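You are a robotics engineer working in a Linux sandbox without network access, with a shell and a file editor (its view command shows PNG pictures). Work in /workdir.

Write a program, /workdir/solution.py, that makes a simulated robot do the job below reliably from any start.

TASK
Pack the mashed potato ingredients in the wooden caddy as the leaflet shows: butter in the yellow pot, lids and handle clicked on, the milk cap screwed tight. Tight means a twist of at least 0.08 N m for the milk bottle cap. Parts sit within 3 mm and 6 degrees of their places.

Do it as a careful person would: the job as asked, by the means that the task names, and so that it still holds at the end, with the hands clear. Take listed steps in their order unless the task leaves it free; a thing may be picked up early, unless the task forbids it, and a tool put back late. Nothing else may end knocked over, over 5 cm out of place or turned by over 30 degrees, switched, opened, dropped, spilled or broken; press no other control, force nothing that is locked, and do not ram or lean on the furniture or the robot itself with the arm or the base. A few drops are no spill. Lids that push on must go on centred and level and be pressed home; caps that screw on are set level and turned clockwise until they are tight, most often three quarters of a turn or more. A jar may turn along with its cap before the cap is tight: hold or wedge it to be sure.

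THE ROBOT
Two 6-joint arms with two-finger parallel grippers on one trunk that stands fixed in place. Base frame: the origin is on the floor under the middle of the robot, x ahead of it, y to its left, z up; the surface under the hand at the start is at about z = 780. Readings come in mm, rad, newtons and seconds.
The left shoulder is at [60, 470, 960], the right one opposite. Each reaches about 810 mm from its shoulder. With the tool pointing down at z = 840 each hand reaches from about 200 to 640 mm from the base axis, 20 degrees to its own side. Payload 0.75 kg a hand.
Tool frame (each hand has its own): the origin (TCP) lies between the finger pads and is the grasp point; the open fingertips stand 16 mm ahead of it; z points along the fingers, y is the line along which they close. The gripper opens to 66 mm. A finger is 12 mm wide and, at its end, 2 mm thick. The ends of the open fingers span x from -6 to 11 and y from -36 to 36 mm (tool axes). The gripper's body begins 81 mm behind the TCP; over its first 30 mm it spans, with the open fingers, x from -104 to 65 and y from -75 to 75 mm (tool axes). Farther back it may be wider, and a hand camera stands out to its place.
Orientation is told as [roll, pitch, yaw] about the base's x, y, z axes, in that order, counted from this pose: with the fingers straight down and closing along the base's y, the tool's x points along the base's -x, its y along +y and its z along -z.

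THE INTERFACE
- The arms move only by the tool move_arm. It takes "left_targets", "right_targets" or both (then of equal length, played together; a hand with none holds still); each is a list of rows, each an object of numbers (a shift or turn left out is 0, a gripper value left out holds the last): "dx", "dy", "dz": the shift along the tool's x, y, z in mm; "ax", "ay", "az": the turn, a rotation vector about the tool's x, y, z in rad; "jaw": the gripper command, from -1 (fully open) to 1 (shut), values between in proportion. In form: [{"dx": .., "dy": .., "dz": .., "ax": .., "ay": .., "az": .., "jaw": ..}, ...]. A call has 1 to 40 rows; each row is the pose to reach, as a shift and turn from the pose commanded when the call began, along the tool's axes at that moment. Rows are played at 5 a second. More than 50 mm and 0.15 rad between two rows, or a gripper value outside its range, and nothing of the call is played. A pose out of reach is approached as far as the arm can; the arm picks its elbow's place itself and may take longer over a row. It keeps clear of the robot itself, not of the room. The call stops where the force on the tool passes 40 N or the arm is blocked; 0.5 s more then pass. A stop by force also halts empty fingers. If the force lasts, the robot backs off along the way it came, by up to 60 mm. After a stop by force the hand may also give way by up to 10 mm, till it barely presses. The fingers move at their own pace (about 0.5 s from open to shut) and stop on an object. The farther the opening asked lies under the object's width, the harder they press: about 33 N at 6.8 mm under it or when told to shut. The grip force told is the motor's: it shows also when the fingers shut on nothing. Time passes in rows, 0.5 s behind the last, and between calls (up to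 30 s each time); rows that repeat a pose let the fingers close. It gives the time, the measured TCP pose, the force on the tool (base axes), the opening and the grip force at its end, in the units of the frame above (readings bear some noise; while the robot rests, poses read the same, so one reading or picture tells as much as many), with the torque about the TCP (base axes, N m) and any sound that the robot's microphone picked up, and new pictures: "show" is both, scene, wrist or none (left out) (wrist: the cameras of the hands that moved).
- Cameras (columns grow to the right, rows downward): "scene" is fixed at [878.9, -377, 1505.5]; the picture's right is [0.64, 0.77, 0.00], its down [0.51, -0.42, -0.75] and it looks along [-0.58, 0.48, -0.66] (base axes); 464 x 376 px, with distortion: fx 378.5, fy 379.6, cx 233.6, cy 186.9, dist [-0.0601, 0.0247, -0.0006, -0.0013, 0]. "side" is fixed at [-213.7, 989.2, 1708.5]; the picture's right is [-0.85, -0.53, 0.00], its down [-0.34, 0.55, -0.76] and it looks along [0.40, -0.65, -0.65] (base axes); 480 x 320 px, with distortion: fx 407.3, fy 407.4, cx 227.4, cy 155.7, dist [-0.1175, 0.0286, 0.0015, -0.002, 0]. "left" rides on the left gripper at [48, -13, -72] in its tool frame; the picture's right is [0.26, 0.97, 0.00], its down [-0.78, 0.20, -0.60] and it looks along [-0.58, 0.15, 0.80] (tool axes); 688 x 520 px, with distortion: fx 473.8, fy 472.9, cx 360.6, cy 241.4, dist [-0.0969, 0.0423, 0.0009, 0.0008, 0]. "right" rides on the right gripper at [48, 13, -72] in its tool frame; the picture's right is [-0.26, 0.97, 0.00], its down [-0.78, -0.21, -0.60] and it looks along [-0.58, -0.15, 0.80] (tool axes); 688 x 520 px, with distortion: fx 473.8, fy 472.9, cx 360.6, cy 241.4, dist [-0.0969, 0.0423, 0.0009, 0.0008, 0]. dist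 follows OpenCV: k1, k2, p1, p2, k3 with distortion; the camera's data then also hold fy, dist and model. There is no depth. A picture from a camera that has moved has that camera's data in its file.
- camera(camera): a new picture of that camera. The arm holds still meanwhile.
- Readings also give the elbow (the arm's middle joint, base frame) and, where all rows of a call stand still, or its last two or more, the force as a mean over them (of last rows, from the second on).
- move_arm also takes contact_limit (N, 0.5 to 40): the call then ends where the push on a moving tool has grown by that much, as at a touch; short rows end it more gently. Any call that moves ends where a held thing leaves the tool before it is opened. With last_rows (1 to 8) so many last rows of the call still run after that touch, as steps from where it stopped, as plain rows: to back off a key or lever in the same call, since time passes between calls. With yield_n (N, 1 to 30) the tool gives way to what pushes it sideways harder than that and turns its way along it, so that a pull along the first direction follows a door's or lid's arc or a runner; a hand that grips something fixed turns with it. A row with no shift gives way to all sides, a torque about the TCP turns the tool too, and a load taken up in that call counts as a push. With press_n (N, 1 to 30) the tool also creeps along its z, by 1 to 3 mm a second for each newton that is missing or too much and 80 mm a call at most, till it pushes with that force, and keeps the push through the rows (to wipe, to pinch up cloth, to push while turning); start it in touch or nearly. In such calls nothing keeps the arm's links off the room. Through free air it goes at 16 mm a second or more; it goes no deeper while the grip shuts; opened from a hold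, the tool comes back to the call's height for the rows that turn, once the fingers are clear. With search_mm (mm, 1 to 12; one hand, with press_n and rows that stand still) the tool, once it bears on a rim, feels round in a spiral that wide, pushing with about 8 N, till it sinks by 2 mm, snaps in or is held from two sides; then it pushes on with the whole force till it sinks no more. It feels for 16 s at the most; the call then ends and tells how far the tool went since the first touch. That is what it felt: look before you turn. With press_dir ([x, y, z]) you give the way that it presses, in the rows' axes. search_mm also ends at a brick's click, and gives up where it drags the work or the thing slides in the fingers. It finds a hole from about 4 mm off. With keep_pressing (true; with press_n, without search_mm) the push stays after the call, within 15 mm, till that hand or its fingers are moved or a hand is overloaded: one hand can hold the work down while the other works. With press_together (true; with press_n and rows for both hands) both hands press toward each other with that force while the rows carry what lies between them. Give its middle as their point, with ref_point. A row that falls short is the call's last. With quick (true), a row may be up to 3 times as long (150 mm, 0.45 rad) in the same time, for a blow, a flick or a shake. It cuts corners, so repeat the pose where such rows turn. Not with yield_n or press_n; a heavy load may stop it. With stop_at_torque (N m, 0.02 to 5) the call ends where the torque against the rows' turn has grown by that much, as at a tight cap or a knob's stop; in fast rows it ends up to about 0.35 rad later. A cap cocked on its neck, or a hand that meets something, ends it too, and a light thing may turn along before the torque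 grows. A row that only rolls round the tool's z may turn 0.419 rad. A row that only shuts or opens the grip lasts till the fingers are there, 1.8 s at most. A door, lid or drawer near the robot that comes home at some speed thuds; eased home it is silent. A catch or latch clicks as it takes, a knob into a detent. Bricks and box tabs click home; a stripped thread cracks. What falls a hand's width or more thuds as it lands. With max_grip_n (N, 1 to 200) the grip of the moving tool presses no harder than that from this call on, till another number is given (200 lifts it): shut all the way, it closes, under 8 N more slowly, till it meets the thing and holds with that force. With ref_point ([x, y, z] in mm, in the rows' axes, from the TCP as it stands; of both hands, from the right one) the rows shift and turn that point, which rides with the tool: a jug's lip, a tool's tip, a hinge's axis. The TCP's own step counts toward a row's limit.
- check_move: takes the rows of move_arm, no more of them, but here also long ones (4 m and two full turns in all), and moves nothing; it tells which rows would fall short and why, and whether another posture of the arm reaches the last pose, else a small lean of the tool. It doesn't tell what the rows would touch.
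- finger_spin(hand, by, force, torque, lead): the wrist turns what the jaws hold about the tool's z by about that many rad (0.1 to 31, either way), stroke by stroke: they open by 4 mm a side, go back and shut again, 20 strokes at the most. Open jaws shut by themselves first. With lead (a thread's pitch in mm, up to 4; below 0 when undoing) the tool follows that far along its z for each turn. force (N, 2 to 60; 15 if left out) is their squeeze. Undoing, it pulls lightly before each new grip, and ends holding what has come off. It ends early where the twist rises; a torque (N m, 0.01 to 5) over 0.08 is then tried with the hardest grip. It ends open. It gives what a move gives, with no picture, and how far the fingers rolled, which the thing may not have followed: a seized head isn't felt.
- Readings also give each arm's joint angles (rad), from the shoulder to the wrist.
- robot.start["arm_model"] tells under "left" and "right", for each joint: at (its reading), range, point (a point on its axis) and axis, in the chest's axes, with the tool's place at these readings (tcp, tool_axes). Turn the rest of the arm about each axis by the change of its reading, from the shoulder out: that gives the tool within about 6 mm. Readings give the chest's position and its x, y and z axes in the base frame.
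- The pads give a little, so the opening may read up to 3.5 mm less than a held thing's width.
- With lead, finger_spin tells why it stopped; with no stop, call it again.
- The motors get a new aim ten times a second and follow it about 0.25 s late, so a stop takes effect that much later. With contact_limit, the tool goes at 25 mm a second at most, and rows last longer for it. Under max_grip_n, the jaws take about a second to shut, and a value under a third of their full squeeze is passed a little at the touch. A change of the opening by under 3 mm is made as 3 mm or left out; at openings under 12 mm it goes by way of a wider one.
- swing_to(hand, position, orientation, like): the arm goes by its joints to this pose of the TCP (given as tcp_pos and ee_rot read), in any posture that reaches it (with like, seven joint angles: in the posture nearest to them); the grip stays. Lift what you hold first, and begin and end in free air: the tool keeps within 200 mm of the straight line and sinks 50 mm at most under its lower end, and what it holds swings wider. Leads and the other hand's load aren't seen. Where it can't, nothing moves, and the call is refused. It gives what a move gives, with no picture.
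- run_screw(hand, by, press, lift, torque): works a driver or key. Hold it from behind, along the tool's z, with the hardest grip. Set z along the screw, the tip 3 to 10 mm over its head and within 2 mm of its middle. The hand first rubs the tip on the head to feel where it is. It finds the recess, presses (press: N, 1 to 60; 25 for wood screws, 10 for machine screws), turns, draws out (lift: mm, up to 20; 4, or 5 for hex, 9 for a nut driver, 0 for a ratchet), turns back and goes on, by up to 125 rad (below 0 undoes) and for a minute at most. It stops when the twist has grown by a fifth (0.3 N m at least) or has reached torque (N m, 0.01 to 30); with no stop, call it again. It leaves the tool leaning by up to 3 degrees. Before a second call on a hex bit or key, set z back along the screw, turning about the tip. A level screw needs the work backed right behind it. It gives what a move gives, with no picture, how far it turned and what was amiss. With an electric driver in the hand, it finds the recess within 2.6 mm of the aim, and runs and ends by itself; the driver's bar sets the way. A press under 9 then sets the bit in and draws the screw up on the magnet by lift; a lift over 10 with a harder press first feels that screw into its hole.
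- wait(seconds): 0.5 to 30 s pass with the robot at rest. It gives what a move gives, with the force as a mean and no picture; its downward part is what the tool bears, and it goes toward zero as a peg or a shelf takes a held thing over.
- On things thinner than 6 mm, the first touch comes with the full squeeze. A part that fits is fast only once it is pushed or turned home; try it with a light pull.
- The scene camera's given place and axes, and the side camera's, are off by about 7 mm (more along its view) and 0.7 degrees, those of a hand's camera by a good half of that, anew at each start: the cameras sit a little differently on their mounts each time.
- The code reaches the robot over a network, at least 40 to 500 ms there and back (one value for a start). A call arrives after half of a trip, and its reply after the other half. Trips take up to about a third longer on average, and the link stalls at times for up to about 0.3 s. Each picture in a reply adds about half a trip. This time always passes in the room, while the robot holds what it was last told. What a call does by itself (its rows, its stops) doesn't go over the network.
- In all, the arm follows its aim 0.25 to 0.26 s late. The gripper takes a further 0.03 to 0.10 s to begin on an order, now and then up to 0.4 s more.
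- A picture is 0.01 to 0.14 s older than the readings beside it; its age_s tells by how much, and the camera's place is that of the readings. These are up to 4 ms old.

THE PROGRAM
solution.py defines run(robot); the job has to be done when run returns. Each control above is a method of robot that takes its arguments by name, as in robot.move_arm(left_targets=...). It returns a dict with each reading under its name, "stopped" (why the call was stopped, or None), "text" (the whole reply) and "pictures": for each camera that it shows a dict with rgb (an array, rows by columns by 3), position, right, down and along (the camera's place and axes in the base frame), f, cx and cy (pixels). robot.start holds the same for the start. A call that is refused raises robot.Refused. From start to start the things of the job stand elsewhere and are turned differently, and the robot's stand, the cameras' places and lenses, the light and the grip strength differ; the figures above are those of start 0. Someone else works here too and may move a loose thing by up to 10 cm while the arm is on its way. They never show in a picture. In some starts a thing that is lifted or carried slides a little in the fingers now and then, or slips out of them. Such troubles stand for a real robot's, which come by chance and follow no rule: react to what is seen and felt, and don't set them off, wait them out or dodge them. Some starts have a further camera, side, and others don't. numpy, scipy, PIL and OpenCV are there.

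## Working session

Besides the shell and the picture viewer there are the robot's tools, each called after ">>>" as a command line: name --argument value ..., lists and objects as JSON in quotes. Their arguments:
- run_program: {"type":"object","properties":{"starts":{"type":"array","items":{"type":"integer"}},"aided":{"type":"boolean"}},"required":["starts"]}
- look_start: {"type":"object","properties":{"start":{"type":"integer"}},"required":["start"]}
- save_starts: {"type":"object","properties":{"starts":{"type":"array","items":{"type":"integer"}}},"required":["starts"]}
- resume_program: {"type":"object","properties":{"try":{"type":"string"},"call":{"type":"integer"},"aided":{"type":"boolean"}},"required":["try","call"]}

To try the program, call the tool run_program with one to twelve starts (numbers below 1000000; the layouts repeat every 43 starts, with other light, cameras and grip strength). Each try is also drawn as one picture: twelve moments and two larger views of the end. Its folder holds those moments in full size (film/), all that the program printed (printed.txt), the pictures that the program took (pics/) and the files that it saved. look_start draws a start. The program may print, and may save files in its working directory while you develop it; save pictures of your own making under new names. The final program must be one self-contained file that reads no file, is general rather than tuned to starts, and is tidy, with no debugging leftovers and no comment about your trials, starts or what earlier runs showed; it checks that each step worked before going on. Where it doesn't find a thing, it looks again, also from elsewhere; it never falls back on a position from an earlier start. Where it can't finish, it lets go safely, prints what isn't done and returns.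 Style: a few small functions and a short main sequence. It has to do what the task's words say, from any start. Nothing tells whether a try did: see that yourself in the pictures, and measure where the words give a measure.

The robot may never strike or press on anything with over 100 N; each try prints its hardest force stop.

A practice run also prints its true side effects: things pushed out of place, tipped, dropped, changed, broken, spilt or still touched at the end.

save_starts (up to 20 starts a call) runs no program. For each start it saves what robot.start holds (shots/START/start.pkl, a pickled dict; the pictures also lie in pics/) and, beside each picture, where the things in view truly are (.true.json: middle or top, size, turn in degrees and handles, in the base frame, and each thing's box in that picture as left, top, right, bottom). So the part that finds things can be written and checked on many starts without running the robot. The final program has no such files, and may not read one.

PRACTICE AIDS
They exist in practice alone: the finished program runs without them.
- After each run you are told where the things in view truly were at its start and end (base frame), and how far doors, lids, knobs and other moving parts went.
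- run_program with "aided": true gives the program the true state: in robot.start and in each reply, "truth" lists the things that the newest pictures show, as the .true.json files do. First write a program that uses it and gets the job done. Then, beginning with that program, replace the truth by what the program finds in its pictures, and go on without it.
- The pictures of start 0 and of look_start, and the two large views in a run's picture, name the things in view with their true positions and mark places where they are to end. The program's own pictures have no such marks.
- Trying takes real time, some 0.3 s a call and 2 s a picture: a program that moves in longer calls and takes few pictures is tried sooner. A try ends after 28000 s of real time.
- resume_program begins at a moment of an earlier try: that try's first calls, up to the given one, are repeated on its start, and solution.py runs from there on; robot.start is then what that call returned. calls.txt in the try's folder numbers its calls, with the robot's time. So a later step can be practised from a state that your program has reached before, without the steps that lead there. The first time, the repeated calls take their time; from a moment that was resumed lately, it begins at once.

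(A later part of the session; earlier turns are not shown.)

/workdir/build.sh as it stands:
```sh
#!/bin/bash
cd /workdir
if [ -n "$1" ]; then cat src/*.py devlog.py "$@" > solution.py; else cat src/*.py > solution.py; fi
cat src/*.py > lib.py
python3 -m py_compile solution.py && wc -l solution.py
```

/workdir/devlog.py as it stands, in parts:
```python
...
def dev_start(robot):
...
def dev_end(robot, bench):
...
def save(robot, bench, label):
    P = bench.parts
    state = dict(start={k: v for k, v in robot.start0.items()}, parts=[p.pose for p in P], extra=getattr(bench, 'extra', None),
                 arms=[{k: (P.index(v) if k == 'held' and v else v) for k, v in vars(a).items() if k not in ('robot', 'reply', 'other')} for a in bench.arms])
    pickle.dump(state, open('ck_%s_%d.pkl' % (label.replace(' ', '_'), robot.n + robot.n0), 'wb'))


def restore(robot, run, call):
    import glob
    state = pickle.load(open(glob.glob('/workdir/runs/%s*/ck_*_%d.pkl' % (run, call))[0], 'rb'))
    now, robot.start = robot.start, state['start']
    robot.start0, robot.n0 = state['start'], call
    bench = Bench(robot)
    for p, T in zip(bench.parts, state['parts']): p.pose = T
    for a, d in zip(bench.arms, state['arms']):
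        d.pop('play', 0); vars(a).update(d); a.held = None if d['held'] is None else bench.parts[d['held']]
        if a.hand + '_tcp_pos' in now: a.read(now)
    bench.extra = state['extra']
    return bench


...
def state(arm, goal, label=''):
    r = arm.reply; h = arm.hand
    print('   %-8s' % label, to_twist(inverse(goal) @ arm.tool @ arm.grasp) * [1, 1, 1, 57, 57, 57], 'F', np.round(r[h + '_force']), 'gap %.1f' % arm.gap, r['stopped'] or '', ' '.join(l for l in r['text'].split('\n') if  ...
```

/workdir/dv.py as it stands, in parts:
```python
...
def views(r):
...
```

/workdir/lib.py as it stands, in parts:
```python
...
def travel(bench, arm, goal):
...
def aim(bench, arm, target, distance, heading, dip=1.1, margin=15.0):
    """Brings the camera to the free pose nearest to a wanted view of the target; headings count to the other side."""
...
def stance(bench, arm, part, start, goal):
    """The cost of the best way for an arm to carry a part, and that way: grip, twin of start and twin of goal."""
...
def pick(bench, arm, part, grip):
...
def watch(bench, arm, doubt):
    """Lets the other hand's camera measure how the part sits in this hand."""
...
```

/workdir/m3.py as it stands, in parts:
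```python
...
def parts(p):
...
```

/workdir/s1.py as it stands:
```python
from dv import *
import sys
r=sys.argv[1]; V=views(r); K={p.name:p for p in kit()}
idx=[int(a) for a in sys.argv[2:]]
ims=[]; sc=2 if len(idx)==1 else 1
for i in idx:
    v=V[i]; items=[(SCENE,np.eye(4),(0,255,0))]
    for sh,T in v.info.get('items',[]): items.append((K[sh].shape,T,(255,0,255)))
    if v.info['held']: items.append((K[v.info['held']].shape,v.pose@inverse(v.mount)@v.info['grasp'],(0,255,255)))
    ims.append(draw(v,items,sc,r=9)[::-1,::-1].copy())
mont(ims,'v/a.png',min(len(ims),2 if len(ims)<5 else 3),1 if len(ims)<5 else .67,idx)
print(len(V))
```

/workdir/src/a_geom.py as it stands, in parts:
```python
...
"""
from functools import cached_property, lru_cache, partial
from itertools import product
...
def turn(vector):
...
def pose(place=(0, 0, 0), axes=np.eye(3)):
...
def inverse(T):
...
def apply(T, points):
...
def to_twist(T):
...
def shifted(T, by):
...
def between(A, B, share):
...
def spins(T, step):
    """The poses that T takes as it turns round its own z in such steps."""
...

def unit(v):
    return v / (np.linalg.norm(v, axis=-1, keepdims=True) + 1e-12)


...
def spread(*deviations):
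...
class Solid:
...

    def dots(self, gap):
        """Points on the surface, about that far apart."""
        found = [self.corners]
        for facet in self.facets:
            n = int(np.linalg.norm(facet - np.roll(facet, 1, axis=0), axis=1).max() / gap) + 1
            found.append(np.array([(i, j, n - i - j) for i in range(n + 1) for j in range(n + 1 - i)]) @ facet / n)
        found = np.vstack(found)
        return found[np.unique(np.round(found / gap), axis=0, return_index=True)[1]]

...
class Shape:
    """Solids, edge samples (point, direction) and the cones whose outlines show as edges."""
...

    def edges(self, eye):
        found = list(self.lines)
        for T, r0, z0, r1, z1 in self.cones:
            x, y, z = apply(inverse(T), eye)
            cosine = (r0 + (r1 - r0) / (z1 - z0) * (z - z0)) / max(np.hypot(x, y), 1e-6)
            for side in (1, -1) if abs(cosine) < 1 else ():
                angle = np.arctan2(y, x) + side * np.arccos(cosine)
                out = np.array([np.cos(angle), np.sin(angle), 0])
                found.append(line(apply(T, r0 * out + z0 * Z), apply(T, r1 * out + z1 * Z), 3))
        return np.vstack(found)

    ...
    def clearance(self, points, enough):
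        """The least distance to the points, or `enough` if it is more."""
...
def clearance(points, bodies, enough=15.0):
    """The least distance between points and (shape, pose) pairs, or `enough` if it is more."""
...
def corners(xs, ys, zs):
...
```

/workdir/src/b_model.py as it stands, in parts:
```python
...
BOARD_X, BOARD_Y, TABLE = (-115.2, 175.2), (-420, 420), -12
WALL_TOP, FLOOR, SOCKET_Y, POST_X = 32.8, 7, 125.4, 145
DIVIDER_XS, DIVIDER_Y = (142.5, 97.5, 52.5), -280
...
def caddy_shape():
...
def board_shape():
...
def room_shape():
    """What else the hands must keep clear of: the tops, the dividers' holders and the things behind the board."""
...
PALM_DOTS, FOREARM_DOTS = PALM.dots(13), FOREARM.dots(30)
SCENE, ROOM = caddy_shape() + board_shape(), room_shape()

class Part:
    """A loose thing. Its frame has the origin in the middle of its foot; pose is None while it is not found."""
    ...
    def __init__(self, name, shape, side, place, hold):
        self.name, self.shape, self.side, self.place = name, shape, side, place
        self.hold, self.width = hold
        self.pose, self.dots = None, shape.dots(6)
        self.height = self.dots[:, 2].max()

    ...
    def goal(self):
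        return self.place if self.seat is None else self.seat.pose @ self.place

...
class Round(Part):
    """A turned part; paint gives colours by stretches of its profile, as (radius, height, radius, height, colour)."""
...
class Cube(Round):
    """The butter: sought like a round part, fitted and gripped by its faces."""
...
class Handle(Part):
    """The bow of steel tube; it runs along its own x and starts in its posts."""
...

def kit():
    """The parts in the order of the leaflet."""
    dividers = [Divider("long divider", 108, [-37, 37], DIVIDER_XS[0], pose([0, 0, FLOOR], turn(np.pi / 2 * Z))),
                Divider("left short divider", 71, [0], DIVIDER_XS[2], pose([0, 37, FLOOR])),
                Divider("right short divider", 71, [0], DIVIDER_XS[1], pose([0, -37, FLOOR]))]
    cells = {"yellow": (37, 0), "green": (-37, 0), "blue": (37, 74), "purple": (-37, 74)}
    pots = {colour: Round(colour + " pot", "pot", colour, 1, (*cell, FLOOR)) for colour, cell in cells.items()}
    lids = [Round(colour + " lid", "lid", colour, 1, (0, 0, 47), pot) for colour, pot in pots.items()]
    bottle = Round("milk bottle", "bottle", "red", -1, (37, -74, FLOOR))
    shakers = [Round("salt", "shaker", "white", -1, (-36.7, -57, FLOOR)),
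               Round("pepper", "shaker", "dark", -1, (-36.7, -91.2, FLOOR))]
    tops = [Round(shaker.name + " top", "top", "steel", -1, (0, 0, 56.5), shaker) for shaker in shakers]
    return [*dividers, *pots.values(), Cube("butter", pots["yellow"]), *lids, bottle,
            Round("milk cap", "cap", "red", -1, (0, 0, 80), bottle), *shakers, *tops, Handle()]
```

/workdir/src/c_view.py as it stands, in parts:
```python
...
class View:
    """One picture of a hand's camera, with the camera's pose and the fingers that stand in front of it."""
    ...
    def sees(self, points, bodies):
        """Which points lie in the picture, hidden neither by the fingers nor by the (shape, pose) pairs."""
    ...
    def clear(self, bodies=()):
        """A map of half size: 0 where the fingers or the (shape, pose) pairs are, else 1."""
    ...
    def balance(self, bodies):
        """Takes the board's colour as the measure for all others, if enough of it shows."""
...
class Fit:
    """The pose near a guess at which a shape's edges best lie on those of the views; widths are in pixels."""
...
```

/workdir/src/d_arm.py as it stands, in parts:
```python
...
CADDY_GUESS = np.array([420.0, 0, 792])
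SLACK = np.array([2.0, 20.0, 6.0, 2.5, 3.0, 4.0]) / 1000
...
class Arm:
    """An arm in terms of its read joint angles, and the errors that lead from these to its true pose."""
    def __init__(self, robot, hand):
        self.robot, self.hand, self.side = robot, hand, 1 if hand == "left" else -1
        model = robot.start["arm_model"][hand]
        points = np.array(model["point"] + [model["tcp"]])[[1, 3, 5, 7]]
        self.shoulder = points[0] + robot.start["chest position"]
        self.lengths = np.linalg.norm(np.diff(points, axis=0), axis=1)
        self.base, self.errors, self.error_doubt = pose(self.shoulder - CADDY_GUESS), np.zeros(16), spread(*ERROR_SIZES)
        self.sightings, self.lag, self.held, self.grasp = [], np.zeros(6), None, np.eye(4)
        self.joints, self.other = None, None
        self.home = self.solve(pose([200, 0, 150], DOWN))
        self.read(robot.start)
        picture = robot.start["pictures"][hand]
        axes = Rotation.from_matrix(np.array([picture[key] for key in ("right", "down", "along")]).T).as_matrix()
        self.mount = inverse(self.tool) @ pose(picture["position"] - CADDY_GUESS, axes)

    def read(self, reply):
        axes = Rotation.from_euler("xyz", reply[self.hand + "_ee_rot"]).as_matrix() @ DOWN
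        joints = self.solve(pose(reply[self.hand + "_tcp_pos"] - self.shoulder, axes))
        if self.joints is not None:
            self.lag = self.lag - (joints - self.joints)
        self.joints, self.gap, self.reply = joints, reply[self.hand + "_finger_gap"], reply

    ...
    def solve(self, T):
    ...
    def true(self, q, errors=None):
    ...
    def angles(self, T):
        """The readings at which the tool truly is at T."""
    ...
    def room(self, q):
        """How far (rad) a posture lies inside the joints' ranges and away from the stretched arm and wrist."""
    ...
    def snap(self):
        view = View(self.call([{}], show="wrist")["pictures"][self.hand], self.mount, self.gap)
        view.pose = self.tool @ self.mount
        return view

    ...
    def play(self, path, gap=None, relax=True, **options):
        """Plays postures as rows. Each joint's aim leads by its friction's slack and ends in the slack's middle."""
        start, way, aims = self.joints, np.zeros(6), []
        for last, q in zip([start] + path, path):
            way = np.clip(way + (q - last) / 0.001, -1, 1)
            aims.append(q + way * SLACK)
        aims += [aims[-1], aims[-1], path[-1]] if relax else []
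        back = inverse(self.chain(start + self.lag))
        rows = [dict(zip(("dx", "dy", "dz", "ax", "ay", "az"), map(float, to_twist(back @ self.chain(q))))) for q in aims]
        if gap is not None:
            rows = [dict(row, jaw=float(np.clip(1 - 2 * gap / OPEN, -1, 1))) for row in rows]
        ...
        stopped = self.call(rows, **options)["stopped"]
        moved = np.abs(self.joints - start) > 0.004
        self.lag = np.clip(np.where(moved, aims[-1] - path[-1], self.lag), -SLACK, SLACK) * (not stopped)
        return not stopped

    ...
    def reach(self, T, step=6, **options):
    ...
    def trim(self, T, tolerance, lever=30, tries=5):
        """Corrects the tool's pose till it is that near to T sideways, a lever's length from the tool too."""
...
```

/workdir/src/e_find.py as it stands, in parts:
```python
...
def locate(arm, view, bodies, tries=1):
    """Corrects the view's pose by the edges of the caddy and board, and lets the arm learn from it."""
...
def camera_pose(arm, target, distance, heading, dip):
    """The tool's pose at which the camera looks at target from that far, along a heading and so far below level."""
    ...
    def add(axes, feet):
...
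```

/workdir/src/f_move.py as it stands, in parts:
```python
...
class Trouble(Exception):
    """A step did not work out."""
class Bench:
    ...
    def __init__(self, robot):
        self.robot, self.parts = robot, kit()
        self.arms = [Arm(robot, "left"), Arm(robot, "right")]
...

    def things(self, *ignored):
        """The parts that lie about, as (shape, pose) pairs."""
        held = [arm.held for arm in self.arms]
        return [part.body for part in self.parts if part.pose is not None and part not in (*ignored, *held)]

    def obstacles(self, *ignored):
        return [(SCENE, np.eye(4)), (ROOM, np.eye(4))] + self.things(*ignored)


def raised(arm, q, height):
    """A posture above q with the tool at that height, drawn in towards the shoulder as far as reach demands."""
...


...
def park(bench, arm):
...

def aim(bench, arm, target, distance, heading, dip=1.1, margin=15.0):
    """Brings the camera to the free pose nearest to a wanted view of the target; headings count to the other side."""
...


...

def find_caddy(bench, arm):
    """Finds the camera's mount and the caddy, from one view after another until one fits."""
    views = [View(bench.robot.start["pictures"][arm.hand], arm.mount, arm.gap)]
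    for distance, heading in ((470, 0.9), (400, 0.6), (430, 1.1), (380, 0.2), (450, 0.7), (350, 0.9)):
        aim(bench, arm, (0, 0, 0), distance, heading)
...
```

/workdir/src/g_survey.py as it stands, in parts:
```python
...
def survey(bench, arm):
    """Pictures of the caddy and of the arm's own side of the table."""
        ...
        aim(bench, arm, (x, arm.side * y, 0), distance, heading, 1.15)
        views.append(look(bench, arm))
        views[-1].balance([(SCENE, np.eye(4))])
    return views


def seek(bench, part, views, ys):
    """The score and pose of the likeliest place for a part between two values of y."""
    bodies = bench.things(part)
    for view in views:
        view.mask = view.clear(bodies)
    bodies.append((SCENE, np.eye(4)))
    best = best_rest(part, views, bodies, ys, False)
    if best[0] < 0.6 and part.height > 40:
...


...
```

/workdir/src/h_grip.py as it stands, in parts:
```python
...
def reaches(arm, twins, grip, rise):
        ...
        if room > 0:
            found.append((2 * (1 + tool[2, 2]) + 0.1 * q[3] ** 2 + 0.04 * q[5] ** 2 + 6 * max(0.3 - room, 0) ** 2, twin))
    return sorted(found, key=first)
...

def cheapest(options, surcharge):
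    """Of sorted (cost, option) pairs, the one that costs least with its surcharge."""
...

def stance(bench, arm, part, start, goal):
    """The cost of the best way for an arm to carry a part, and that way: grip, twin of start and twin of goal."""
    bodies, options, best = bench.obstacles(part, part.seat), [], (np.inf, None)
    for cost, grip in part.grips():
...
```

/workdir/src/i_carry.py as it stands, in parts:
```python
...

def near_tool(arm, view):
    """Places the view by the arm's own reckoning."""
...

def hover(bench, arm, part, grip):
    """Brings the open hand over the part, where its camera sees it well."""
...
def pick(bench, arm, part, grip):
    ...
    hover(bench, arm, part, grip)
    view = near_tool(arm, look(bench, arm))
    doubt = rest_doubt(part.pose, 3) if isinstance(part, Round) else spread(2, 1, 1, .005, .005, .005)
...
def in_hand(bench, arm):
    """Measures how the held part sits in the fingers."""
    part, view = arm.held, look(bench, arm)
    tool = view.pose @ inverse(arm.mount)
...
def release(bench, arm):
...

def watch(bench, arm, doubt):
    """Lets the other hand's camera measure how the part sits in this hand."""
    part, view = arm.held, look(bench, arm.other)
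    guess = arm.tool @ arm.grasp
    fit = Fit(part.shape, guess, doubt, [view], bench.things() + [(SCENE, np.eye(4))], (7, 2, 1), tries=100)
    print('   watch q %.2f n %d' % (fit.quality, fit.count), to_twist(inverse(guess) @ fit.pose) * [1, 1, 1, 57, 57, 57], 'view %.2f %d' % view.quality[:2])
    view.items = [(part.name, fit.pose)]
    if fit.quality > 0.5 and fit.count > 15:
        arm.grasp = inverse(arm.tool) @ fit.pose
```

```bash
cd /workdir
python3 - <<'E'
s=open('devlog.py').read()
s=s.replace("('left_', 'right_', 'time', 'chest', 'truth')","('left', 'right', 'time', 'chest', 'truth')")
open('devlog.py','w').write(s)
E
cat > t_b.py <<'E'


def run(robot):
    robot = dev_start(robot); bench = restore(robot, '013', 67)
    try:
        part = bench.parts[0]; arm = bench.arms[1]; eye = bench.arms[0]
        grip, part.pose, goal = stance(bench, arm, part, part.pose, part.goal)[1]
        pick(bench, arm, part, grip)
        above = shifted(goal, (part.depth + 8) * Z)
        travel(bench, arm, arm.angles(above @ inverse(arm.grasp)))
        for h in (0.2, 1.3, 0.8):
            aim(bench, eye, (0, 30, 30), 280, h, 0.8)
            watch(bench, arm, spread(1.5, 1.5, 1.5, .015, .015, .015) if h == .2 else spread(.6, .6, .6, .006, .006, .006))
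        save(robot, bench, 'above')
        for k in range(3):
            T = shifted(goal, (part.depth + 4) * Z) @ inverse(arm.grasp)
            arm.reach(T, 3); arm.trim(T, 0.8, 100); state(arm, goal, 'trim')
            arm.reach(shifted(goal, (part.depth - 10) * Z) @ inverse(arm.grasp), 2); state(arm, goal, 'down')
            watch(bench, arm, spread(1, 1, 1, .01, .03, .01)); state(arm, goal, 'seen')
            arm.reach(shifted(goal, (part.depth + 8) * Z) @ inverse(arm.grasp), 3)
            watch(bench, arm, spread(1, 1, 1, .01, .03, .01)); state(arm, goal, 'up')
    finally:
        dev_end(robot, bench)
E
./build.sh t_b.py
```

```text
1271 solution.py
```

>>> resume_program --try "013_start6" --call 67 --aided true

```text
start 6: the program ran to its end; ended at 320 s after 54 calls; force stops 0; side effects: caddy long is still touched; picture: runs/020_start6/film.png
truly, at the start (base frame, mm): long divider middle [560.0, -330.0, 811.0], turned -90.0 degrees; short divider middle [515.0, -330.0, 811.0], turned -90.0 degrees; short divider middle [470.0, -330.0, 811.0], turned -90.0 degrees; garlic pot middle [344.0, 320.0, 820.0], turned -33.0 degrees; celery leaves pot middle [353.0, 240.0, 820.0], turned -90.0 degrees; cream cheese pot middle [353.0, 155.0, 820.0], turned -90.0 degrees; butter pot middle [455.0, 351.0, 820.0], turned 156.0 degrees; butter cube middle [443.0, 240.0, 804.0], turned -78.0 degrees; small milk bottle middle [363.0, -245.0, 837.0], turned -90.0 degrees; salt shaker middle [408.0, -370.0, 823.0], turned -90.0 degrees; pepper shaker middle [408.0, -432.0, 823.0], turned -90.0 degrees; purple pot lid middle [533.0, 240.0, 798.0], turned -90.0 degrees; green pot lid middle [443.0, 155.0, 798.0], turned -90.0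 degrees; blue pot lid middle [533.0, 325.0, 798.0], turned -90.0 degrees; yellow pot lid middle [533.0, 155.0, 798.0], turned -90.0 degrees; milk bottle cap middle [348.0, -315.0, 799.0], turned -90.0 degrees
truly, at the end (base frame, mm): long divider middle [416.0, -50.0, 845.0], turned -90.0 degrees; short divider middle [515.0, -330.0, 811.0], turned -90.0 degrees; short divider middle [470.0, -330.0, 811.0], turned -90.0 degrees; garlic pot middle [344.0, 320.0, 820.0], turned -33.0 degrees; celery leaves pot middle [353.0, 240.0, 820.0], turned -90.0 degrees; cream cheese pot middle [353.0, 155.0, 820.0], turned -90.0 degrees; butter pot middle [455.0, 351.0, 820.0], turned 156.0 degrees; butter cube middle [443.0, 240.0, 804.0], turned -78.0 degrees; small milk bottle middle [363.0, -245.0, 837.0], turned -90.0 degrees; salt shaker middle [408.0, -370.0, 823.0], turned -90.0 degrees; pepper shaker middle [408.0, -432.0, 823.0], turned -90.0 degrees; purple pot lid middle [533.0, 240.0, 798.0], turned -90.0 degrees; green pot lid middle [443.0, 155.0, 798.0], turned -90.0 degrees; blue pot lid middle [533.0, 325.0, 798.0], turned -90.0 degrees; yellow pot lid middle [533.0, 155.0, 798.0], turned -90.0 degrees; milk bottle cap middle [348.0, -315.0, 799.0], turned -90.0 degrees
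 pick long divider q 0.71 n 147 [-0.72  0.56 -0.31 -0.01 -0.07  0.02]
   gap 3.9 miss [ 0.8   0.8  -0.09] [ 0.99 -0.39 -0.69  0.04  0.21 -0.26]
   watch q 0.66 n 199 [-0.29  0.66  0.9   0.38 -0.02 -0.46] view 0.65 448
   watch q 0.73 n 152 [-0.12  0.39 -0.    0.06 -0.   -0.24] view 0.76 499
   watch q 0.69 n 229 [-0.13 -0.07  0.7   0.18  0.18  0.  ] view 0.73 443
   trim     [ 2.78 -1.96 33.13 -0.48 -0.52  0.23] F [3. 3. 0.] gap 3.8  
   down     [ 2.69 -1.49 25.3  -0.54 -0.81 -0.21] F [ 1.  1. 10.] gap 3.8  
   watch q 0.71 n 227 [-0.17  0.62  0.13  0.43  0.34  0.1 ] view 0.71 420
   seen     [ 2.62 -0.94 25.42 -0.22 -0.48 -0.16] F [2. 3. 9.] gap 3.8  
   watch q 0.70 n 225 [ 0.1  -0.29  0.01  0.22 -0.08 -0.13] view 0.71 431
   up       [-0.82  1.19 30.19  0.39  0.08  0.21] F [ 3.  3. -1.] gap 3.8  
   trim     [ 1.15 -0.28 31.07 -0.17 -0.16  0.32] F [3. 4. 0.] gap 3.8  
   down     [-1.8   1.37 16.6   0.21  0.24 -0.05] F [-3. -4. -1.] gap 3.8  
   watch q 0.70 n 222 [ 2.03 -0.98 -0.43 -0.05 -5.29  0.07] view 0.73 408
   seen     [ 0.32  0.39 16.46  0.16 -5.04  0.01] F [-3. -3. -1.] gap 3.8  
   watch q 0.71 n 228 [ 0.3   0.28  0.12  0.01 -0.24  0.04] view 0.72 417
   up       [ 0.15  0.72 28.82  0.03 -0.21  0.19] F [ 1.  2. -0.] gap 3.8  
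   trim     [ 1.34 -0.99 31.62 -0.03 -0.21  0.02] F [-0.  1. -0.] gap 3.8  
   down     [ 1.63 -1.53 24.98 -0.63 -0.75  0.21] F [1. 1. 9.] gap 3.8  
   watch q 0.73 n 223 [-0.02  0.42  0.15 -0.13  0.24 -0.12] view 0.71 416
   seen     [ 1.7  -1.15 25.12 -0.82 -0.51  0.09] F [ 2.  4. 10.] gap 3.8  
   watch q 0.70 n 223 [ 0.26 -0.26 -0.    0.08 -0.39  0.04] view 0.72 416
   up       [-1.12  1.3  25.81  0.58  0.23 -0.12] F [-2. -1.  0.] gap 3.8
```

```bash
cd /workdir
python3 - <<'E'
s=open('src/d_arm.py').read()
s=s.replace('''        moved = np.abs(self.joints - start) > 0.004
        self.lag = np.clip(np.where(moved, aims[-1] - path[-1], self.lag), -SLACK, SLACK) * (not stopped)
''','''        self.lag = np.clip(np.where(np.abs(way) > 0.9, aims[-1] - path[-1], self.lag), -SLACK, SLACK) * (not stopped)
''')
s=s.replace('''        joints = self.solve(pose(reply[self.hand + "_tcp_pos"] - self.shoulder, axes))
''','''        joints = self.solve(pose(reply[self.hand + "_tcp_pos"] - self.shoulder, axes))
''')
open('src/d_arm.py','w').write(s)
E
cat >> devlog.py <<'E'


def log_moves(robot):
    play = Arm.play; robot.moves = []
    def logged(arm, path, *a, **k):
        start, lag = arm.joints, arm.lag
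        ok = play(arm, path, *a, **k)
        robot.moves.append((arm.hand, start, lag, np.array(path), arm.joints, k, arm.held and arm.held.name, arm.reply['time']))
        pickle.dump(robot.moves, open('moves.pkl', 'wb'))
        return ok
    Arm.play = logged


def true_of(arm, name, origin):
    return [(np.array(t['centre']) - origin, t['tilt'], t['yaw']) for t in arm.reply.get('truth', []) if t['name'] == name]
E
cat >> src/i_carry.py <<'E'


def wriggle(arm, goal, heights, radius, turns):
    """Lowers the held part from one height over its goal to another while it circles round its place."""
    n = 8 * turns
    angles, radii = np.arange(n) * np.pi / 4, radius * np.minimum(np.minimum(np.arange(1, n + 1), np.arange(n)[::-1]) / 3, 1)
    offsets = np.c_[radii * np.cos(angles), radii * np.sin(angles), np.linspace(*heights, n)]
    return arm.play([arm.angles(shifted(goal, offset) @ inverse(arm.grasp)) for offset in offsets])
E
cat > t_b.py <<'E'


def run(robot):
    import glob
    robot = dev_start(robot); call = int(glob.glob('/workdir/runs/020*/ck_above*')[0].split('_')[-1][:-4]); bench = restore(robot, '020', call)
    log_moves(robot); rng = np.random.default_rng(0)
    try:
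        part = bench.parts[0]; arm = bench.arms[1]; eye = bench.arms[0]
        goal = min(spins(part.goal, np.pi), key=lambda T: np.abs(T - arm.tool @ arm.grasp).sum())
        for k in range(8):
            off = np.r_[rng.normal(size=2) * 1.2, 0]; aimed = shifted(goal, off) @ pose(axes=turn(rng.normal() * .004 * Z))
            T = shifted(aimed, (part.depth + 3) * Z) @ inverse(arm.grasp)
            arm.reach(T, 3); arm.trim(T, 1.5, 100, 3); state(arm, goal, 'trim%d' % k)
            wriggle(arm, aimed, (part.depth - 1, part.depth - 9), 3.5, 4); state(arm, goal, 'wriggle')
            arm.reach(shifted(aimed, -2 * Z) @ inverse(arm.grasp), 3, contact_limit=10); state(arm, goal, 'down')
            arm.reach(shifted(arm.tool, 0 * Z + (part.depth + 10 - (arm.tool @ arm.grasp)[2, 3] + 7) * Z), 4)
            watch(bench, arm, spread(2, 1, 2, .01, .06, .01))
    finally:
        dev_end(robot, bench)
E
./build.sh t_b.py; ls runs/020*/ck*
```

```text
1289 solution.py
runs/020_start6/ck_above_91.pkl
```

>>> resume_program --try "020_start6" --call 91 --aided true

```text
start 6: the program ran to its end; ended at 433 s after 57 calls; force stops 0; side effects: caddy long is still touched; picture: runs/021_start6/film.png
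truly, at the start (base frame, mm): long divider middle [560.0, -330.0, 811.0], turned -90.0 degrees; short divider middle [515.0, -330.0, 811.0], turned -90.0 degrees; short divider middle [470.0, -330.0, 811.0], turned -90.0 degrees; garlic pot middle [344.0, 320.0, 820.0], turned -33.0 degrees; celery leaves pot middle [353.0, 240.0, 820.0], turned -90.0 degrees; cream cheese pot middle [353.0, 155.0, 820.0], turned -90.0 degrees; butter pot middle [455.0, 351.0, 820.0], turned 156.0 degrees; butter cube middle [443.0, 240.0, 804.0], turned -78.0 degrees; small milk bottle middle [363.0, -245.0, 837.0], turned -90.0 degrees; salt shaker middle [408.0, -370.0, 823.0], turned -90.0 degrees; pepper shaker middle [408.0, -432.0, 823.0], turned -90.0 degrees; purple pot lid middle [533.0, 240.0, 798.0], turned -90.0 degrees; green pot lid middle [443.0, 155.0, 798.0], turned -90.0 degrees; blue pot lid middle [533.0, 325.0, 798.0], turned -90.0 degrees; yellow pot lid middle [533.0, 155.0, 798.0], turned -90.0 degrees; milk bottle cap middle [348.0, -315.0, 799.0], turned -90.0 degrees
truly, at the end (base frame, mm): long divider middle [409.0, -63.0, 836.0], turned -90.0 degrees; short divider middle [515.0, -330.0, 811.0], turned -90.0 degrees; short divider middle [470.0, -330.0, 811.0], turned -90.0 degrees; garlic pot middle [344.0, 320.0, 820.0], turned -33.0 degrees; celery leaves pot middle [353.0, 240.0, 820.0], turned -90.0 degrees; cream cheese pot middle [353.0, 155.0, 820.0], turned -90.0 degrees; butter pot middle [455.0, 351.0, 820.0], turned 156.0 degrees; butter cube middle [443.0, 240.0, 804.0], turned -78.0 degrees; small milk bottle middle [363.0, -245.0, 837.0], turned -90.0 degrees; salt shaker middle [408.0, -370.0, 823.0], turned -90.0 degrees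; pepper shaker middle [408.0, -432.0, 823.0], turned -90.0 degrees; purple pot lid middle [533.0, 240.0, 798.0], turned -90.0 degrees; green pot lid middle [443.0, 155.0, 798.0], turned -90.0 degrees; blue pot lid middle [533.0, 325.0, 798.0], turned -90.0 degrees; yellow pot lid middle [533.0, 155.0, 798.0], turned -90.0 degrees; milk bottle cap middle [348.0, -315.0, 799.0], turned -90.0 degrees
2  2.78 29.29  0.22 -0.17 -0.39] F [ 6.  9. -1.] gap 3.8  
   wriggle  [ 2.64  0.47 31.31 -0.7  -0.88 -0.38] F [-5. -6. -1.] gap 3.8  
   down     [-1.19  1.74 13.91 -0.34 -0.18 -0.71] F [-5. -7.  0.] gap 3.8 stopped in row 8 (right hand): the force on the tool changed by as much as was asked; the commanded pose now lies on the row's line, as far along as the tool got stopped in row 8 (right hand): the force on the tool changed by as much as was asked; the commanded pose now lies on the row's line, as far along as the tool got
   watch q 0.73 n 204 [ 3.99 -0.16  0.41  0.14 -7.19 -0.28] view 0.51 415
   trim5    [-8.83  7.33 28.18 -0.22 -0.23  0.17] F [ 0. -1. -1.] gap 3.8  
   wriggle  [-7.63  5.8  17.34 -0.12 -0.57 -0.36] F [-1. -1.  0.] gap 3.8  
   down     [-7.58  5.11 10.97 -0.23 -0.34 -0.31] F [-0. -1.  1.] gap 3.8 stopped in row 8 (right hand): the force on the tool changed by as much as was asked; the commanded pose now lies on the row's line, as far along as the tool got stopped in row 8 (right hand): the force on the tool changed by as much as was asked; the commanded pose now lies on the row's line, as far along as the tool got
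   watch q 0.77 n 157 [ 2.66 -0.    0.48  0.05 -6.97  0.06] view 0.44 300
   trim6    [-25.17  17.25  22.     0.17   0.04   0.08] F [ 0.  1. -0.] gap 3.8  
   wriggle  [-23.18  14.54  16.1   -0.32  -0.49  -0.28] F [-1. -1. -0.] gap 3.8  
   down     [-24.1   15.12  11.29  -0.29  -0.08  -0.05] F [3. 6. 5.] gap 3.8 stopped in row 3 (right hand): the force on the tool changed by as much as was asked; the commanded pose now lies on the row's line, as far along as the tool got stopped in row 3 (right hand): the force on the tool changed by as much as was asked; the commanded pose now lies on the row's line, as far along as the tool got
   watch q 0.78 n 136 [-3.36  0.56  0.8  -0.22  7.23  0.29] view 0.45 295
   trim7    [-12.26   6.12  25.85  -0.    -0.01   0.03] F [ 0. -1. -0.] gap 3.8  
   wriggle  [-7.64  4.1  21.41 -0.77 -0.66  0.26] F [-1.  0.  2.] gap 3.8  
   down     [-9.69  4.7  17.21 -0.42 -0.3   0.1 ] F [-3. -4. -0.] gap 3.8 stopped in row 3 (right hand): the force on the tool changed by as much as was asked; the commanded pose now lies on the row's line, as far along as the tool got stopped in row 3 (right hand): the force on the tool changed by as much as was asked; the commanded pose now lies on the row's line, as far along as the tool got
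   watch q 0.75 n 148 [ 3.84 -0.36  0.73 -0.04 -7.64 -0.24] view 0.42 286
```

```bash
cd /workdir && cut -c1-110 runs/021_start6/printed.txt | head -24; python3 s1.py 021 0 1 2 3 4 7
```

```text
   trim0    [-0.16  0.71 28.37  0.24  0.12  0.18] F [-2. -3. -2.] gap 3.8  
   wriggle  [ 1.22 -0.06 18.83 -0.31 -0.41  0.09] F [-3. -2. -1.] gap 3.8  
   down     [-0.13  0.25 12.46  0.01  0.11 -0.02] F [-1. -3.  0.] gap 3.8 stopped in row 5 (right hand): the f
   watch q 0.71 n 226 [ 3.18 -0.22 -0.82 -0.02 -7.24 -0.34] view 0.51 430
   trim1    [-0.89 -0.34 27.4  -0.05  0.   -0.15] F [-1. -2. -1.] gap 3.8  
   wriggle  [-1.26  1.13 18.21  0.12  0.12  0.07] F [-2. -2. -2.] gap 3.8  
   down     [ 0.1  -0.85 11.04 -0.14 -0.4   0.19] F [-3. -4. -1.] gap 3.8 stopped in row 6 (right hand): the f
   watch q 0.72 n 225 [ 2.98 -0.49  0.05  0.08 -6.92  0.16] view 0.51 420
   trim2    [-0.66  0.77 20.84  0.62  0.67  0.  ] F [6. 6. 2.] gap 3.8  
   wriggle  [ 3.46 -3.11 33.05 -0.78 -0.86 -0.38] F [-1. -4.  1.] gap 3.8  
   down     [ 1.   -2.19 17.74 -0.36 -0.16 -0.51] F [-6. -7. -1.] gap 3.8 stopped in row 7 (right hand): the f
   watch q 0.74 n 188 [ 3.46 -0.13  0.4   0.02 -7.2  -0.14] view 0.51 371
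   trim3    [-10.36   7.82  26.84   0.15   0.2    0.33] F [ 0. -0.  0.] gap 3.8  
   wriggle  [-10.8    5.15  15.17   0.09   0.26  -0.13] F [-1. -2.  0.] gap 3.8  
   down     [-11.43   5.56  13.22   0.07   0.49   0.  ] F [-2. -2. -1.] gap 3.8 stopped in row 2 (right hand):
   watch q 0.75 n 145 [-3.01  0.82  1.1   0.11  6.79  0.57] view 0.48 303
   trim4    [-0.02  2.78 29.29  0.22 -0.17 -0.39] F [ 6.  9. -1.] gap 3.8  
   wriggle  [ 2.64  0.47 31.31 -0.7  -0.88 -0.38] F [-5. -6. -1.] gap 3.8  
   down     [-1.19  1.74 13.91 -0.34 -0.18 -0.71] F [-5. -7.  0.] gap 3.8 stopped in row 8 (right hand): the f
   watch q 0.73 n 204 [ 3.99 -0.16  0.41  0.14 -7.19 -0.28] view 0.51 415
   trim5    [-8.83  7.33 28.18 -0.22 -0.23  0.17] F [ 0. -1. -1.] gap 3.8  
   wriggle  [-7.63  5.8  17.34 -0.12 -0.57 -0.36] F [-1. -1.  0.] gap 3.8  
   down     [-7.58  5.11 10.97 -0.23 -0.34 -0.31] F [-0. -1.  1.] gap 3.8 stopped in row 8 (right hand): the f
   watch q 0.77 n 157 [ 2.66 -0.    0.48  0.05 -6.97  0.06] view 0.44 300
8
```

View /workdir/v/a.png

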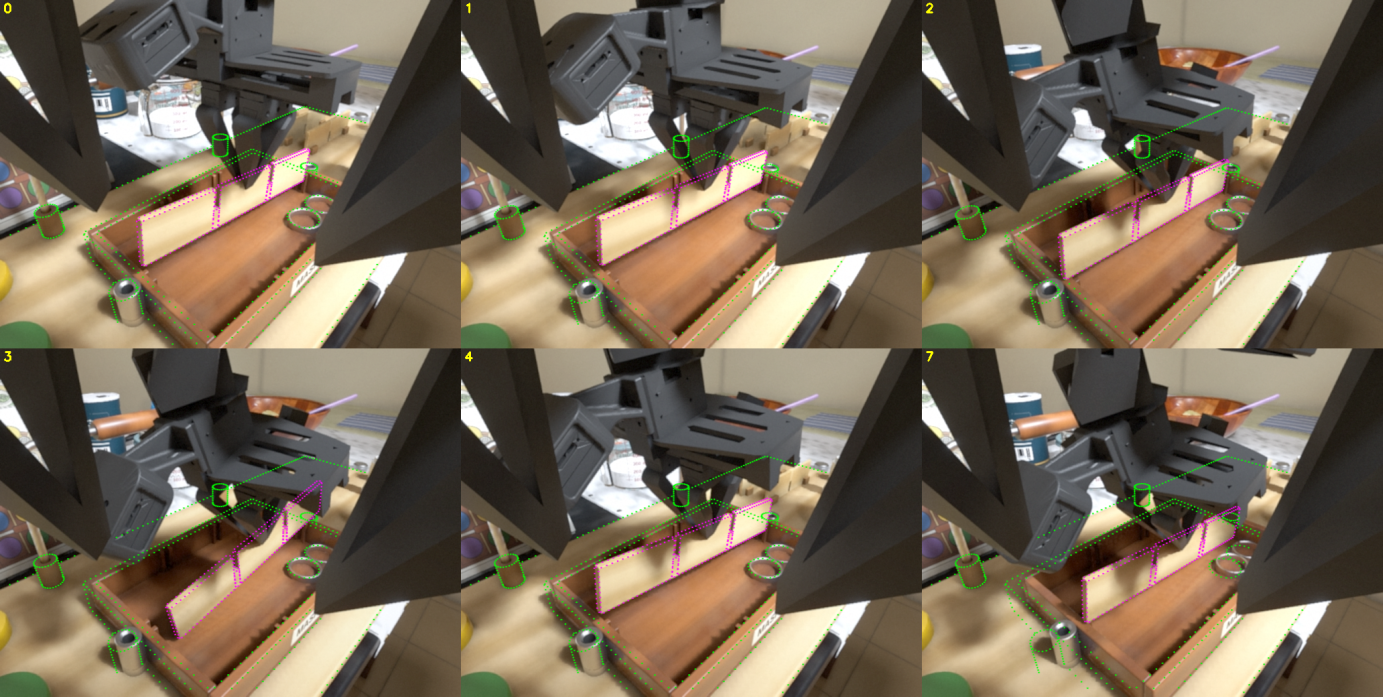

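```bash
cd /workdir
python3 - <<'E'
s=open('src/a_geom.py').read()
s=s.replace('''    def edges(self, eye):
''','''    def moved(self, T):
        return Shape([solid.moved(T) for solid in self.solids],
                     [np.c_[apply(T, rows[:, :3]), rows[:, 3:] @ T[:3, :3].T] for rows in self.lines],
                     [(T @ own, *sizes) for own, *sizes in self.cones])

    def edges(self, eye):
''')
s=s.replace('''    def dots(self, gap):
        """Points on the surface''','''    def moved(self, T):
        solid = copy(self)
        solid.corners, solid.facets, solid.planes = apply(T, self.corners), apply(T, self.facets), self.planes @ inverse(T)
        return solid

    def dots(self, gap):
        """Points on the surface''')
s=s.replace("from functools import","from copy import copy\nfrom functools import")
s=s.replace('''def unit(v):''','''def levelled(T, height):
    """The upright pose nearest to T at that height."""
    return pose([*T[:2, 3], height], turn(np.arctan2(T[1, 0] - T[0, 1], T[0, 0] + T[1, 1]) * Z))


def unit(v):''')
open('src/a_geom.py','w').write(s)

s=open('src/b_model.py').read()
s=s.replace("SCENE, ROOM = caddy_shape() + board_shape(), room_shape()","CADDY, BOARD, ROOM = caddy_shape(), board_shape(), room_shape()\nSCENE = CADDY + BOARD")
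s=s.replace("self.pose, self.dots = None, shape.dots(6)","self.pose, self.packed, self.dots = None, False, shape.dots(6)")
s=s.replace('''        return self.place if self.seat is None else self.seat.pose @ self.place''','''        return self.seat.pose @ self.place''')
s=s.replace('''def kit():
    """The parts in the order of the leaflet."""
''','''def kit():
    """The caddy, then the parts in the order of the leaflet."""
    caddy = Part("caddy", CADDY, 0, None, (0, 0))
    caddy.pose, caddy.packed = np.eye(4), True
''')
s=s.replace('''    return [*dividers, *pots.values(), Cube("butter", pots["yellow"]), *lids, bottle,
            Round("milk cap", "cap", "red", -1, (0, 0, 80), bottle), *shakers, *tops, Handle()]''','''    parts = [*dividers, *pots.values(), Cube("butter", pots["yellow"]), *lids, bottle,
             Round("milk cap", "cap", "red", -1, (0, 0, 80), bottle), *shakers, *tops, Handle()]
    for part in parts:
        part.seat = part.seat or caddy
    return [caddy, *parts]''')
open('src/b_model.py','w').write(s)

s=open('src/f_move.py').read()
s=s.replace("self.robot, self.parts = robot, kit()","self.robot, (self.caddy, *self.parts) = robot, kit()\n        self.touched = False")
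s=s.replace("return [part.body for part in self.parts if part.pose is not None and part not in (*ignored, *held)]","return [part.body for part in [self.caddy, *self.parts] if part.pose is not None and part not in (*ignored, *held)]")
s=s.replace("[(SCENE, np.eye(4)), (ROOM, np.eye(4))]","[(BOARD, np.eye(4)), (ROOM, np.eye(4))]")
a=s.index("def aim("); b=s.index("def find_caddy(")
s=s[:a]+'''def aim(bench, arm, target, distance, heading, dip=1.1, sights=np.zeros((0, 3)), covers=()):
    """Brings the camera near a wanted view of the target, where it sees the sights; headings count to the other side."""
    bodies, view = bench.obstacles() + arm.other.bodies, copy(arm.view)

    def surcharge(q):
        if arm.room(q) < 0.02 or clearance(arm.dots(q), bodies) < 15:
            return np.inf
        view.pose = arm.true(q) @ arm.mount
        return 5 * (~view.sees(sights, [*covers, *arm.other.bodies])).sum() / max(len(sights), 1)

    changes = product(np.arange(-1.6, 1.7, 0.2), np.arange(-0.5, 0.31, 0.1), (0.9, 1, 1.15, 1.3, 1.5))
    options = [(abs(swing) + 1.5 * abs(nod) + 3 * abs(scale - 1),
                arm.angles(camera_pose(arm, np.array(target), distance * scale, swing - arm.side * heading, dip + nod)))
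               for swing, nod, scale in changes]
    q = cheapest(sorted(options, key=first), surcharge)[1]
    if q is None:
        raise Trouble(f"the {arm.hand} hand cannot look at {np.round(target)}")
    travel(bench, arm, q)


def track(bench, view):
    """Follows the caddy, which slides when it is touched, and with it all that is packed."""
    packed = [bench.caddy] + [part for part in bench.parts if part.packed]
    back = inverse(bench.caddy.pose)
    shape = sum((part.shape.moved(back @ part.pose) for part in packed), Shape())
    doubt = spread(3, 3, 1, 0.004, 0.004, 0.02) if bench.touched else spread(1, 1, 1, 0.004, 0.004, 0.004)
    fit = Fit(shape, levelled(bench.caddy.pose, 0), doubt, [view], bench.things(*packed), (10, 3, 2, 1), tries=100)
    view.tracked = fit.quality, fit.count, to_twist(back @ fit.pose) * [1, 1, 1, 57, 57, 57]
    if fit.quality < 0.5 or fit.count < 40:
        return False
    for part in packed:
        part.pose = fit.pose @ back @ part.pose
    bench.touched = bench.touched and np.trace(fit.doubt[:2, :2]) > 0.5
    return True


def look(arm):
    """A new picture, with what the hands hide in it."""
    view = arm.snap()
    view.covers = arm.other.bodies
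    return view


'''+s[b:]
s=s.replace('''    views = [View(bench.robot.start["pictures"][arm.hand], arm.mount, arm.gap)]
''','''    views = [arm.view]
''')
open('src/f_move.py','w').write(s)

s=open('src/d_arm.py').read()
s=s.replace('''pose(picture["position"] - CADDY_GUESS, axes)
''','''pose(picture["position"] - CADDY_GUESS, axes)
        self.view = View(picture, self.mount, self.gap)
''')
s=s.replace('''        view.pose = self.tool @ self.mount
        return view''','''        view.pose, self.view = self.tool @ self.mount, view
        return view''')
open('src/d_arm.py','w').write(s)

s=open('src/h_grip.py').read()
a=s.index("def cheapest("); b=s.index("def stance(")
ch=s[a:b]; s=s[:a]+s[b:]
s=s.replace("bench.obstacles(part, part.seat), []","bench.obstacles(part, part.seat if isinstance(part, Cube) else None), []")
s=s.replace("6 * max(0.3 - room, 0) ** 2","10 * max(0.35 - room, 0) ** 2")
open('src/h_grip.py','w').write(s)
s=open('src/f_move.py').read()
s=s.replace("def raised(",ch+"def raised(")
open('src/f_move.py','w').write(s)

s=open('src/g_survey.py').read()
s=s.replace('''        views.append(look(bench, arm))
''','''        views.append(look(arm))
        if not any(part.packed for part in bench.parts):
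            locate(arm, views[-1], bench.things(bench.caddy))
''').replace("views[-1].balance([(SCENE, np.eye(4))])","views[-1].balance([bench.caddy.body])")
s=s.replace('''    bodies = bench.things(part)
    for view in views:
        view.mask = view.clear(bodies)
    bodies.append((SCENE, np.eye(4)))
''','''    for view in views:
        view.mask = view.clear(bench.things(part, bench.caddy))
    bodies = bench.things(part) + [(BOARD, np.eye(4))]
''')
open('src/g_survey.py','w').write(s)

s=open('src/i_carry.py').read()
a=s.index("def near_tool("); b=s.index("def hover(")
s=s[:a]+s[b:]
s=s.replace("near_tool(arm, look(bench, arm))","look(arm)")
s=s[:s.index("def watch(")]+'''def watch(bench, arm, doubt):
    """Lets the other hand's camera measure where the caddy is and how the part sits in this hand."""
    part, view = arm.held, look(arm.other)
    guess = arm.tool @ arm.grasp
    fit = Fit(part.shape, guess, doubt, [view], bench.things(), (10, 3, 2, 1), tries=100)
    if fit.quality > 0.5 and fit.count > 15:
        arm.grasp = inverse(arm.tool) @ fit.pose
    view.covers.append((part.shape, arm.tool @ arm.grasp))
    track(bench, view)
    print('   watch q %.2f n %d' % (fit.quality, fit.count), np.round(to_twist(inverse(guess) @ fit.pose) * [1, 1, 1, 57, 57, 57], 1), 'caddy %.2f %d' % view.tracked[:2], np.round(view.tracked[2], 1))
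    view.items = [(part.name, fit.pose), ('caddy', bench.caddy.pose)]


def askew(part, along, near, far):
    """A divider's pose in its goal's frame, from a shift along it and the (across, height) of its two ends."""
    (across, height), (yaw, pitch) = np.add(near, far) / 2, np.subtract(near, far) / (2 * part.half)
    return pose([along, across, height + RIB_TOP], turn([0, -pitch, yaw]))


def slot_in(bench, arm, part):
    """Works a divider into its grooves, one place after the other, each by a steep sweep across the groove."""
    for attempt in range(10):
        watch(bench, arm, spread(1.5, 1, 1.5, 0.015, 0.04, 0.012))
        goal = min(spins(part.goal, np.pi), key=lambda T: T[:3, 0] @ (T - arm.base)[:3, 3])
        now = inverse(goal) @ arm.tool @ arm.grasp
        flip = pose(axes=turn(np.pi * (now[0, 0] < 0) * Z))
        ends = apply(now @ flip, np.outer([part.half, 0, -part.half], X))
        near, middle, far = ends[:, 2] - RIB_TOP
        way = 1.8 * (-1) ** attempt
        print('   ends', np.round(ends[0] - [part.half, 0, RIB_TOP], 1), np.round(ends[2] - [-part.half, 0, RIB_TOP], 1))
        if max(near, far) < -2:
            return True
        if not part.slots[0] and middle > 10:
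            sweep = (-way / 2, (-way, 15), (-way, 15)), (way / 2, (way, 5), (way, 5))
        elif near > -2.5:
            sweep = (-1.7, (-way, 3), (0, 6)), (-1.7, (way, -8), (0, 6))
        else:
            sweep = (1, (0, -6), (-way, 3)), (2.5, (0, -6), (way, -9))
        start, end = (goal @ askew(part, *stop) @ flip @ inverse(arm.grasp) for stop in sweep)
        arm.reach(start, 3)
        arm.trim(start, 1.2, 60, 3)
        print('      start miss', np.round(to_twist(inverse(start @ arm.grasp) @ arm.tool @ arm.grasp) * [1, 1, 1, 57, 57, 57], 1))
        arm.play([arm.angles(between(start, end, share)) for share in np.linspace(0, 1, 11)[1:]])
        bench.touched = True
    return False
'''
s=s.replace("part, view = arm.held, look(bench, arm)","part, view = arm.held, look(arm)")
open('src/i_carry.py','w').write(s)
s=open('src/b_model.py').read()
s=s.replace("WALL_TOP, FLOOR, SOCKET_Y, POST_X = 32.8, 7, 125.4, 145","WALL_TOP, FLOOR, RIB_TOP, SOCKET_Y, POST_X = 32.8, 7, 25.3, 125.4, 145")
open('src/b_model.py','w').write(s)

s=open('devlog.py').read()
s=s.replace("P = bench.parts\n","P = bench.parts\n    bench.extra = bench.caddy.pose, [p.packed for p in P], bench.touched\n")
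s=s.replace("    bench.extra = state['extra']\n","    if state['extra']:\n        bench.caddy.pose, packed, bench.touched = state['extra']\n        for p, k in zip(bench.parts, packed): p.packed = k\n    for a in bench.arms: a.view.mount = a.mount\n")
s=s.replace("('robot', 'reply', 'other')","('robot', 'reply', 'other', 'view')")
s=s.replace("r['stopped'] or '', ' '.join(l for l in r['text'].split('\\n') if not l.startswith(('left', 'right', 'time', 'chest', 'truth')))[:300])","' '.join(l for l in r['text'].split('\\n') if not l.startswith(('left', 'right', 'time', 'chest', 'truth')))[:200])")
s=s.replace("to_twist(inverse(goal) @ arm.tool @ arm.grasp) * [1, 1, 1, 57, 57, 57], 'F'","np.round(to_twist(inverse(goal) @ arm.tool @ arm.grasp) * [1, 1, 1, 57, 57, 57], 1), 'F'")
open('devlog.py','w').write(s)
s=open('s1.py').read()
s=s.replace("items=[(SCENE,np.eye(4),(0,255,0))]","items=[(BOARD,np.eye(4),(0,255,0))]")
open('s1.py','w').write(s)
E
cat > t_b.py <<'E'


def run(robot):
    robot = dev_start(robot); bench = restore(robot, '013', 67)
    log_moves(robot)
    try:
        arm = bench.arms[1]; eye = bench.arms[0]
        for part in bench.parts[:3]:
            park(bench, eye)
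            grip, part.pose, goal = stance(bench, arm, part, part.pose, part.goal)[1]
            pick(bench, arm, part, grip)
            travel(bench, arm, arm.angles(shifted(goal, (part.depth + 8) * Z) @ inverse(arm.grasp)))
            sights = apply(shifted(goal, 25 * Z), corners(np.linspace(-part.half, part.half, 7), [0], [0, 19, 38]))
            aim(bench, eye, goal[:3, 3] + 25 * Z, 270, 0.9 if part.slots[0] else 0.5, 0.85, sights)
            save(robot, bench, 'above ' + part.name)
            if not slot_in(bench, arm, part): break
            goal = min(spins(part.goal, np.pi), key=lambda T: np.abs(T - arm.tool @ arm.grasp).sum())
            arm.reach(shifted(goal, -4 * Z) @ inverse(arm.grasp), 3); state(arm, goal, 'down')
            release(bench, arm); part.packed = True; part.pose = goal
            print('   TRUE', true_of(arm, part.name.replace('left ', '').replace('right ', ''), [418, -50, 792]))
            save(robot, bench, 'done ' + part.name)
    finally:
        dev_end(robot, bench)
E
./build.sh t_b.py
```

```text
1368 solution.py
```

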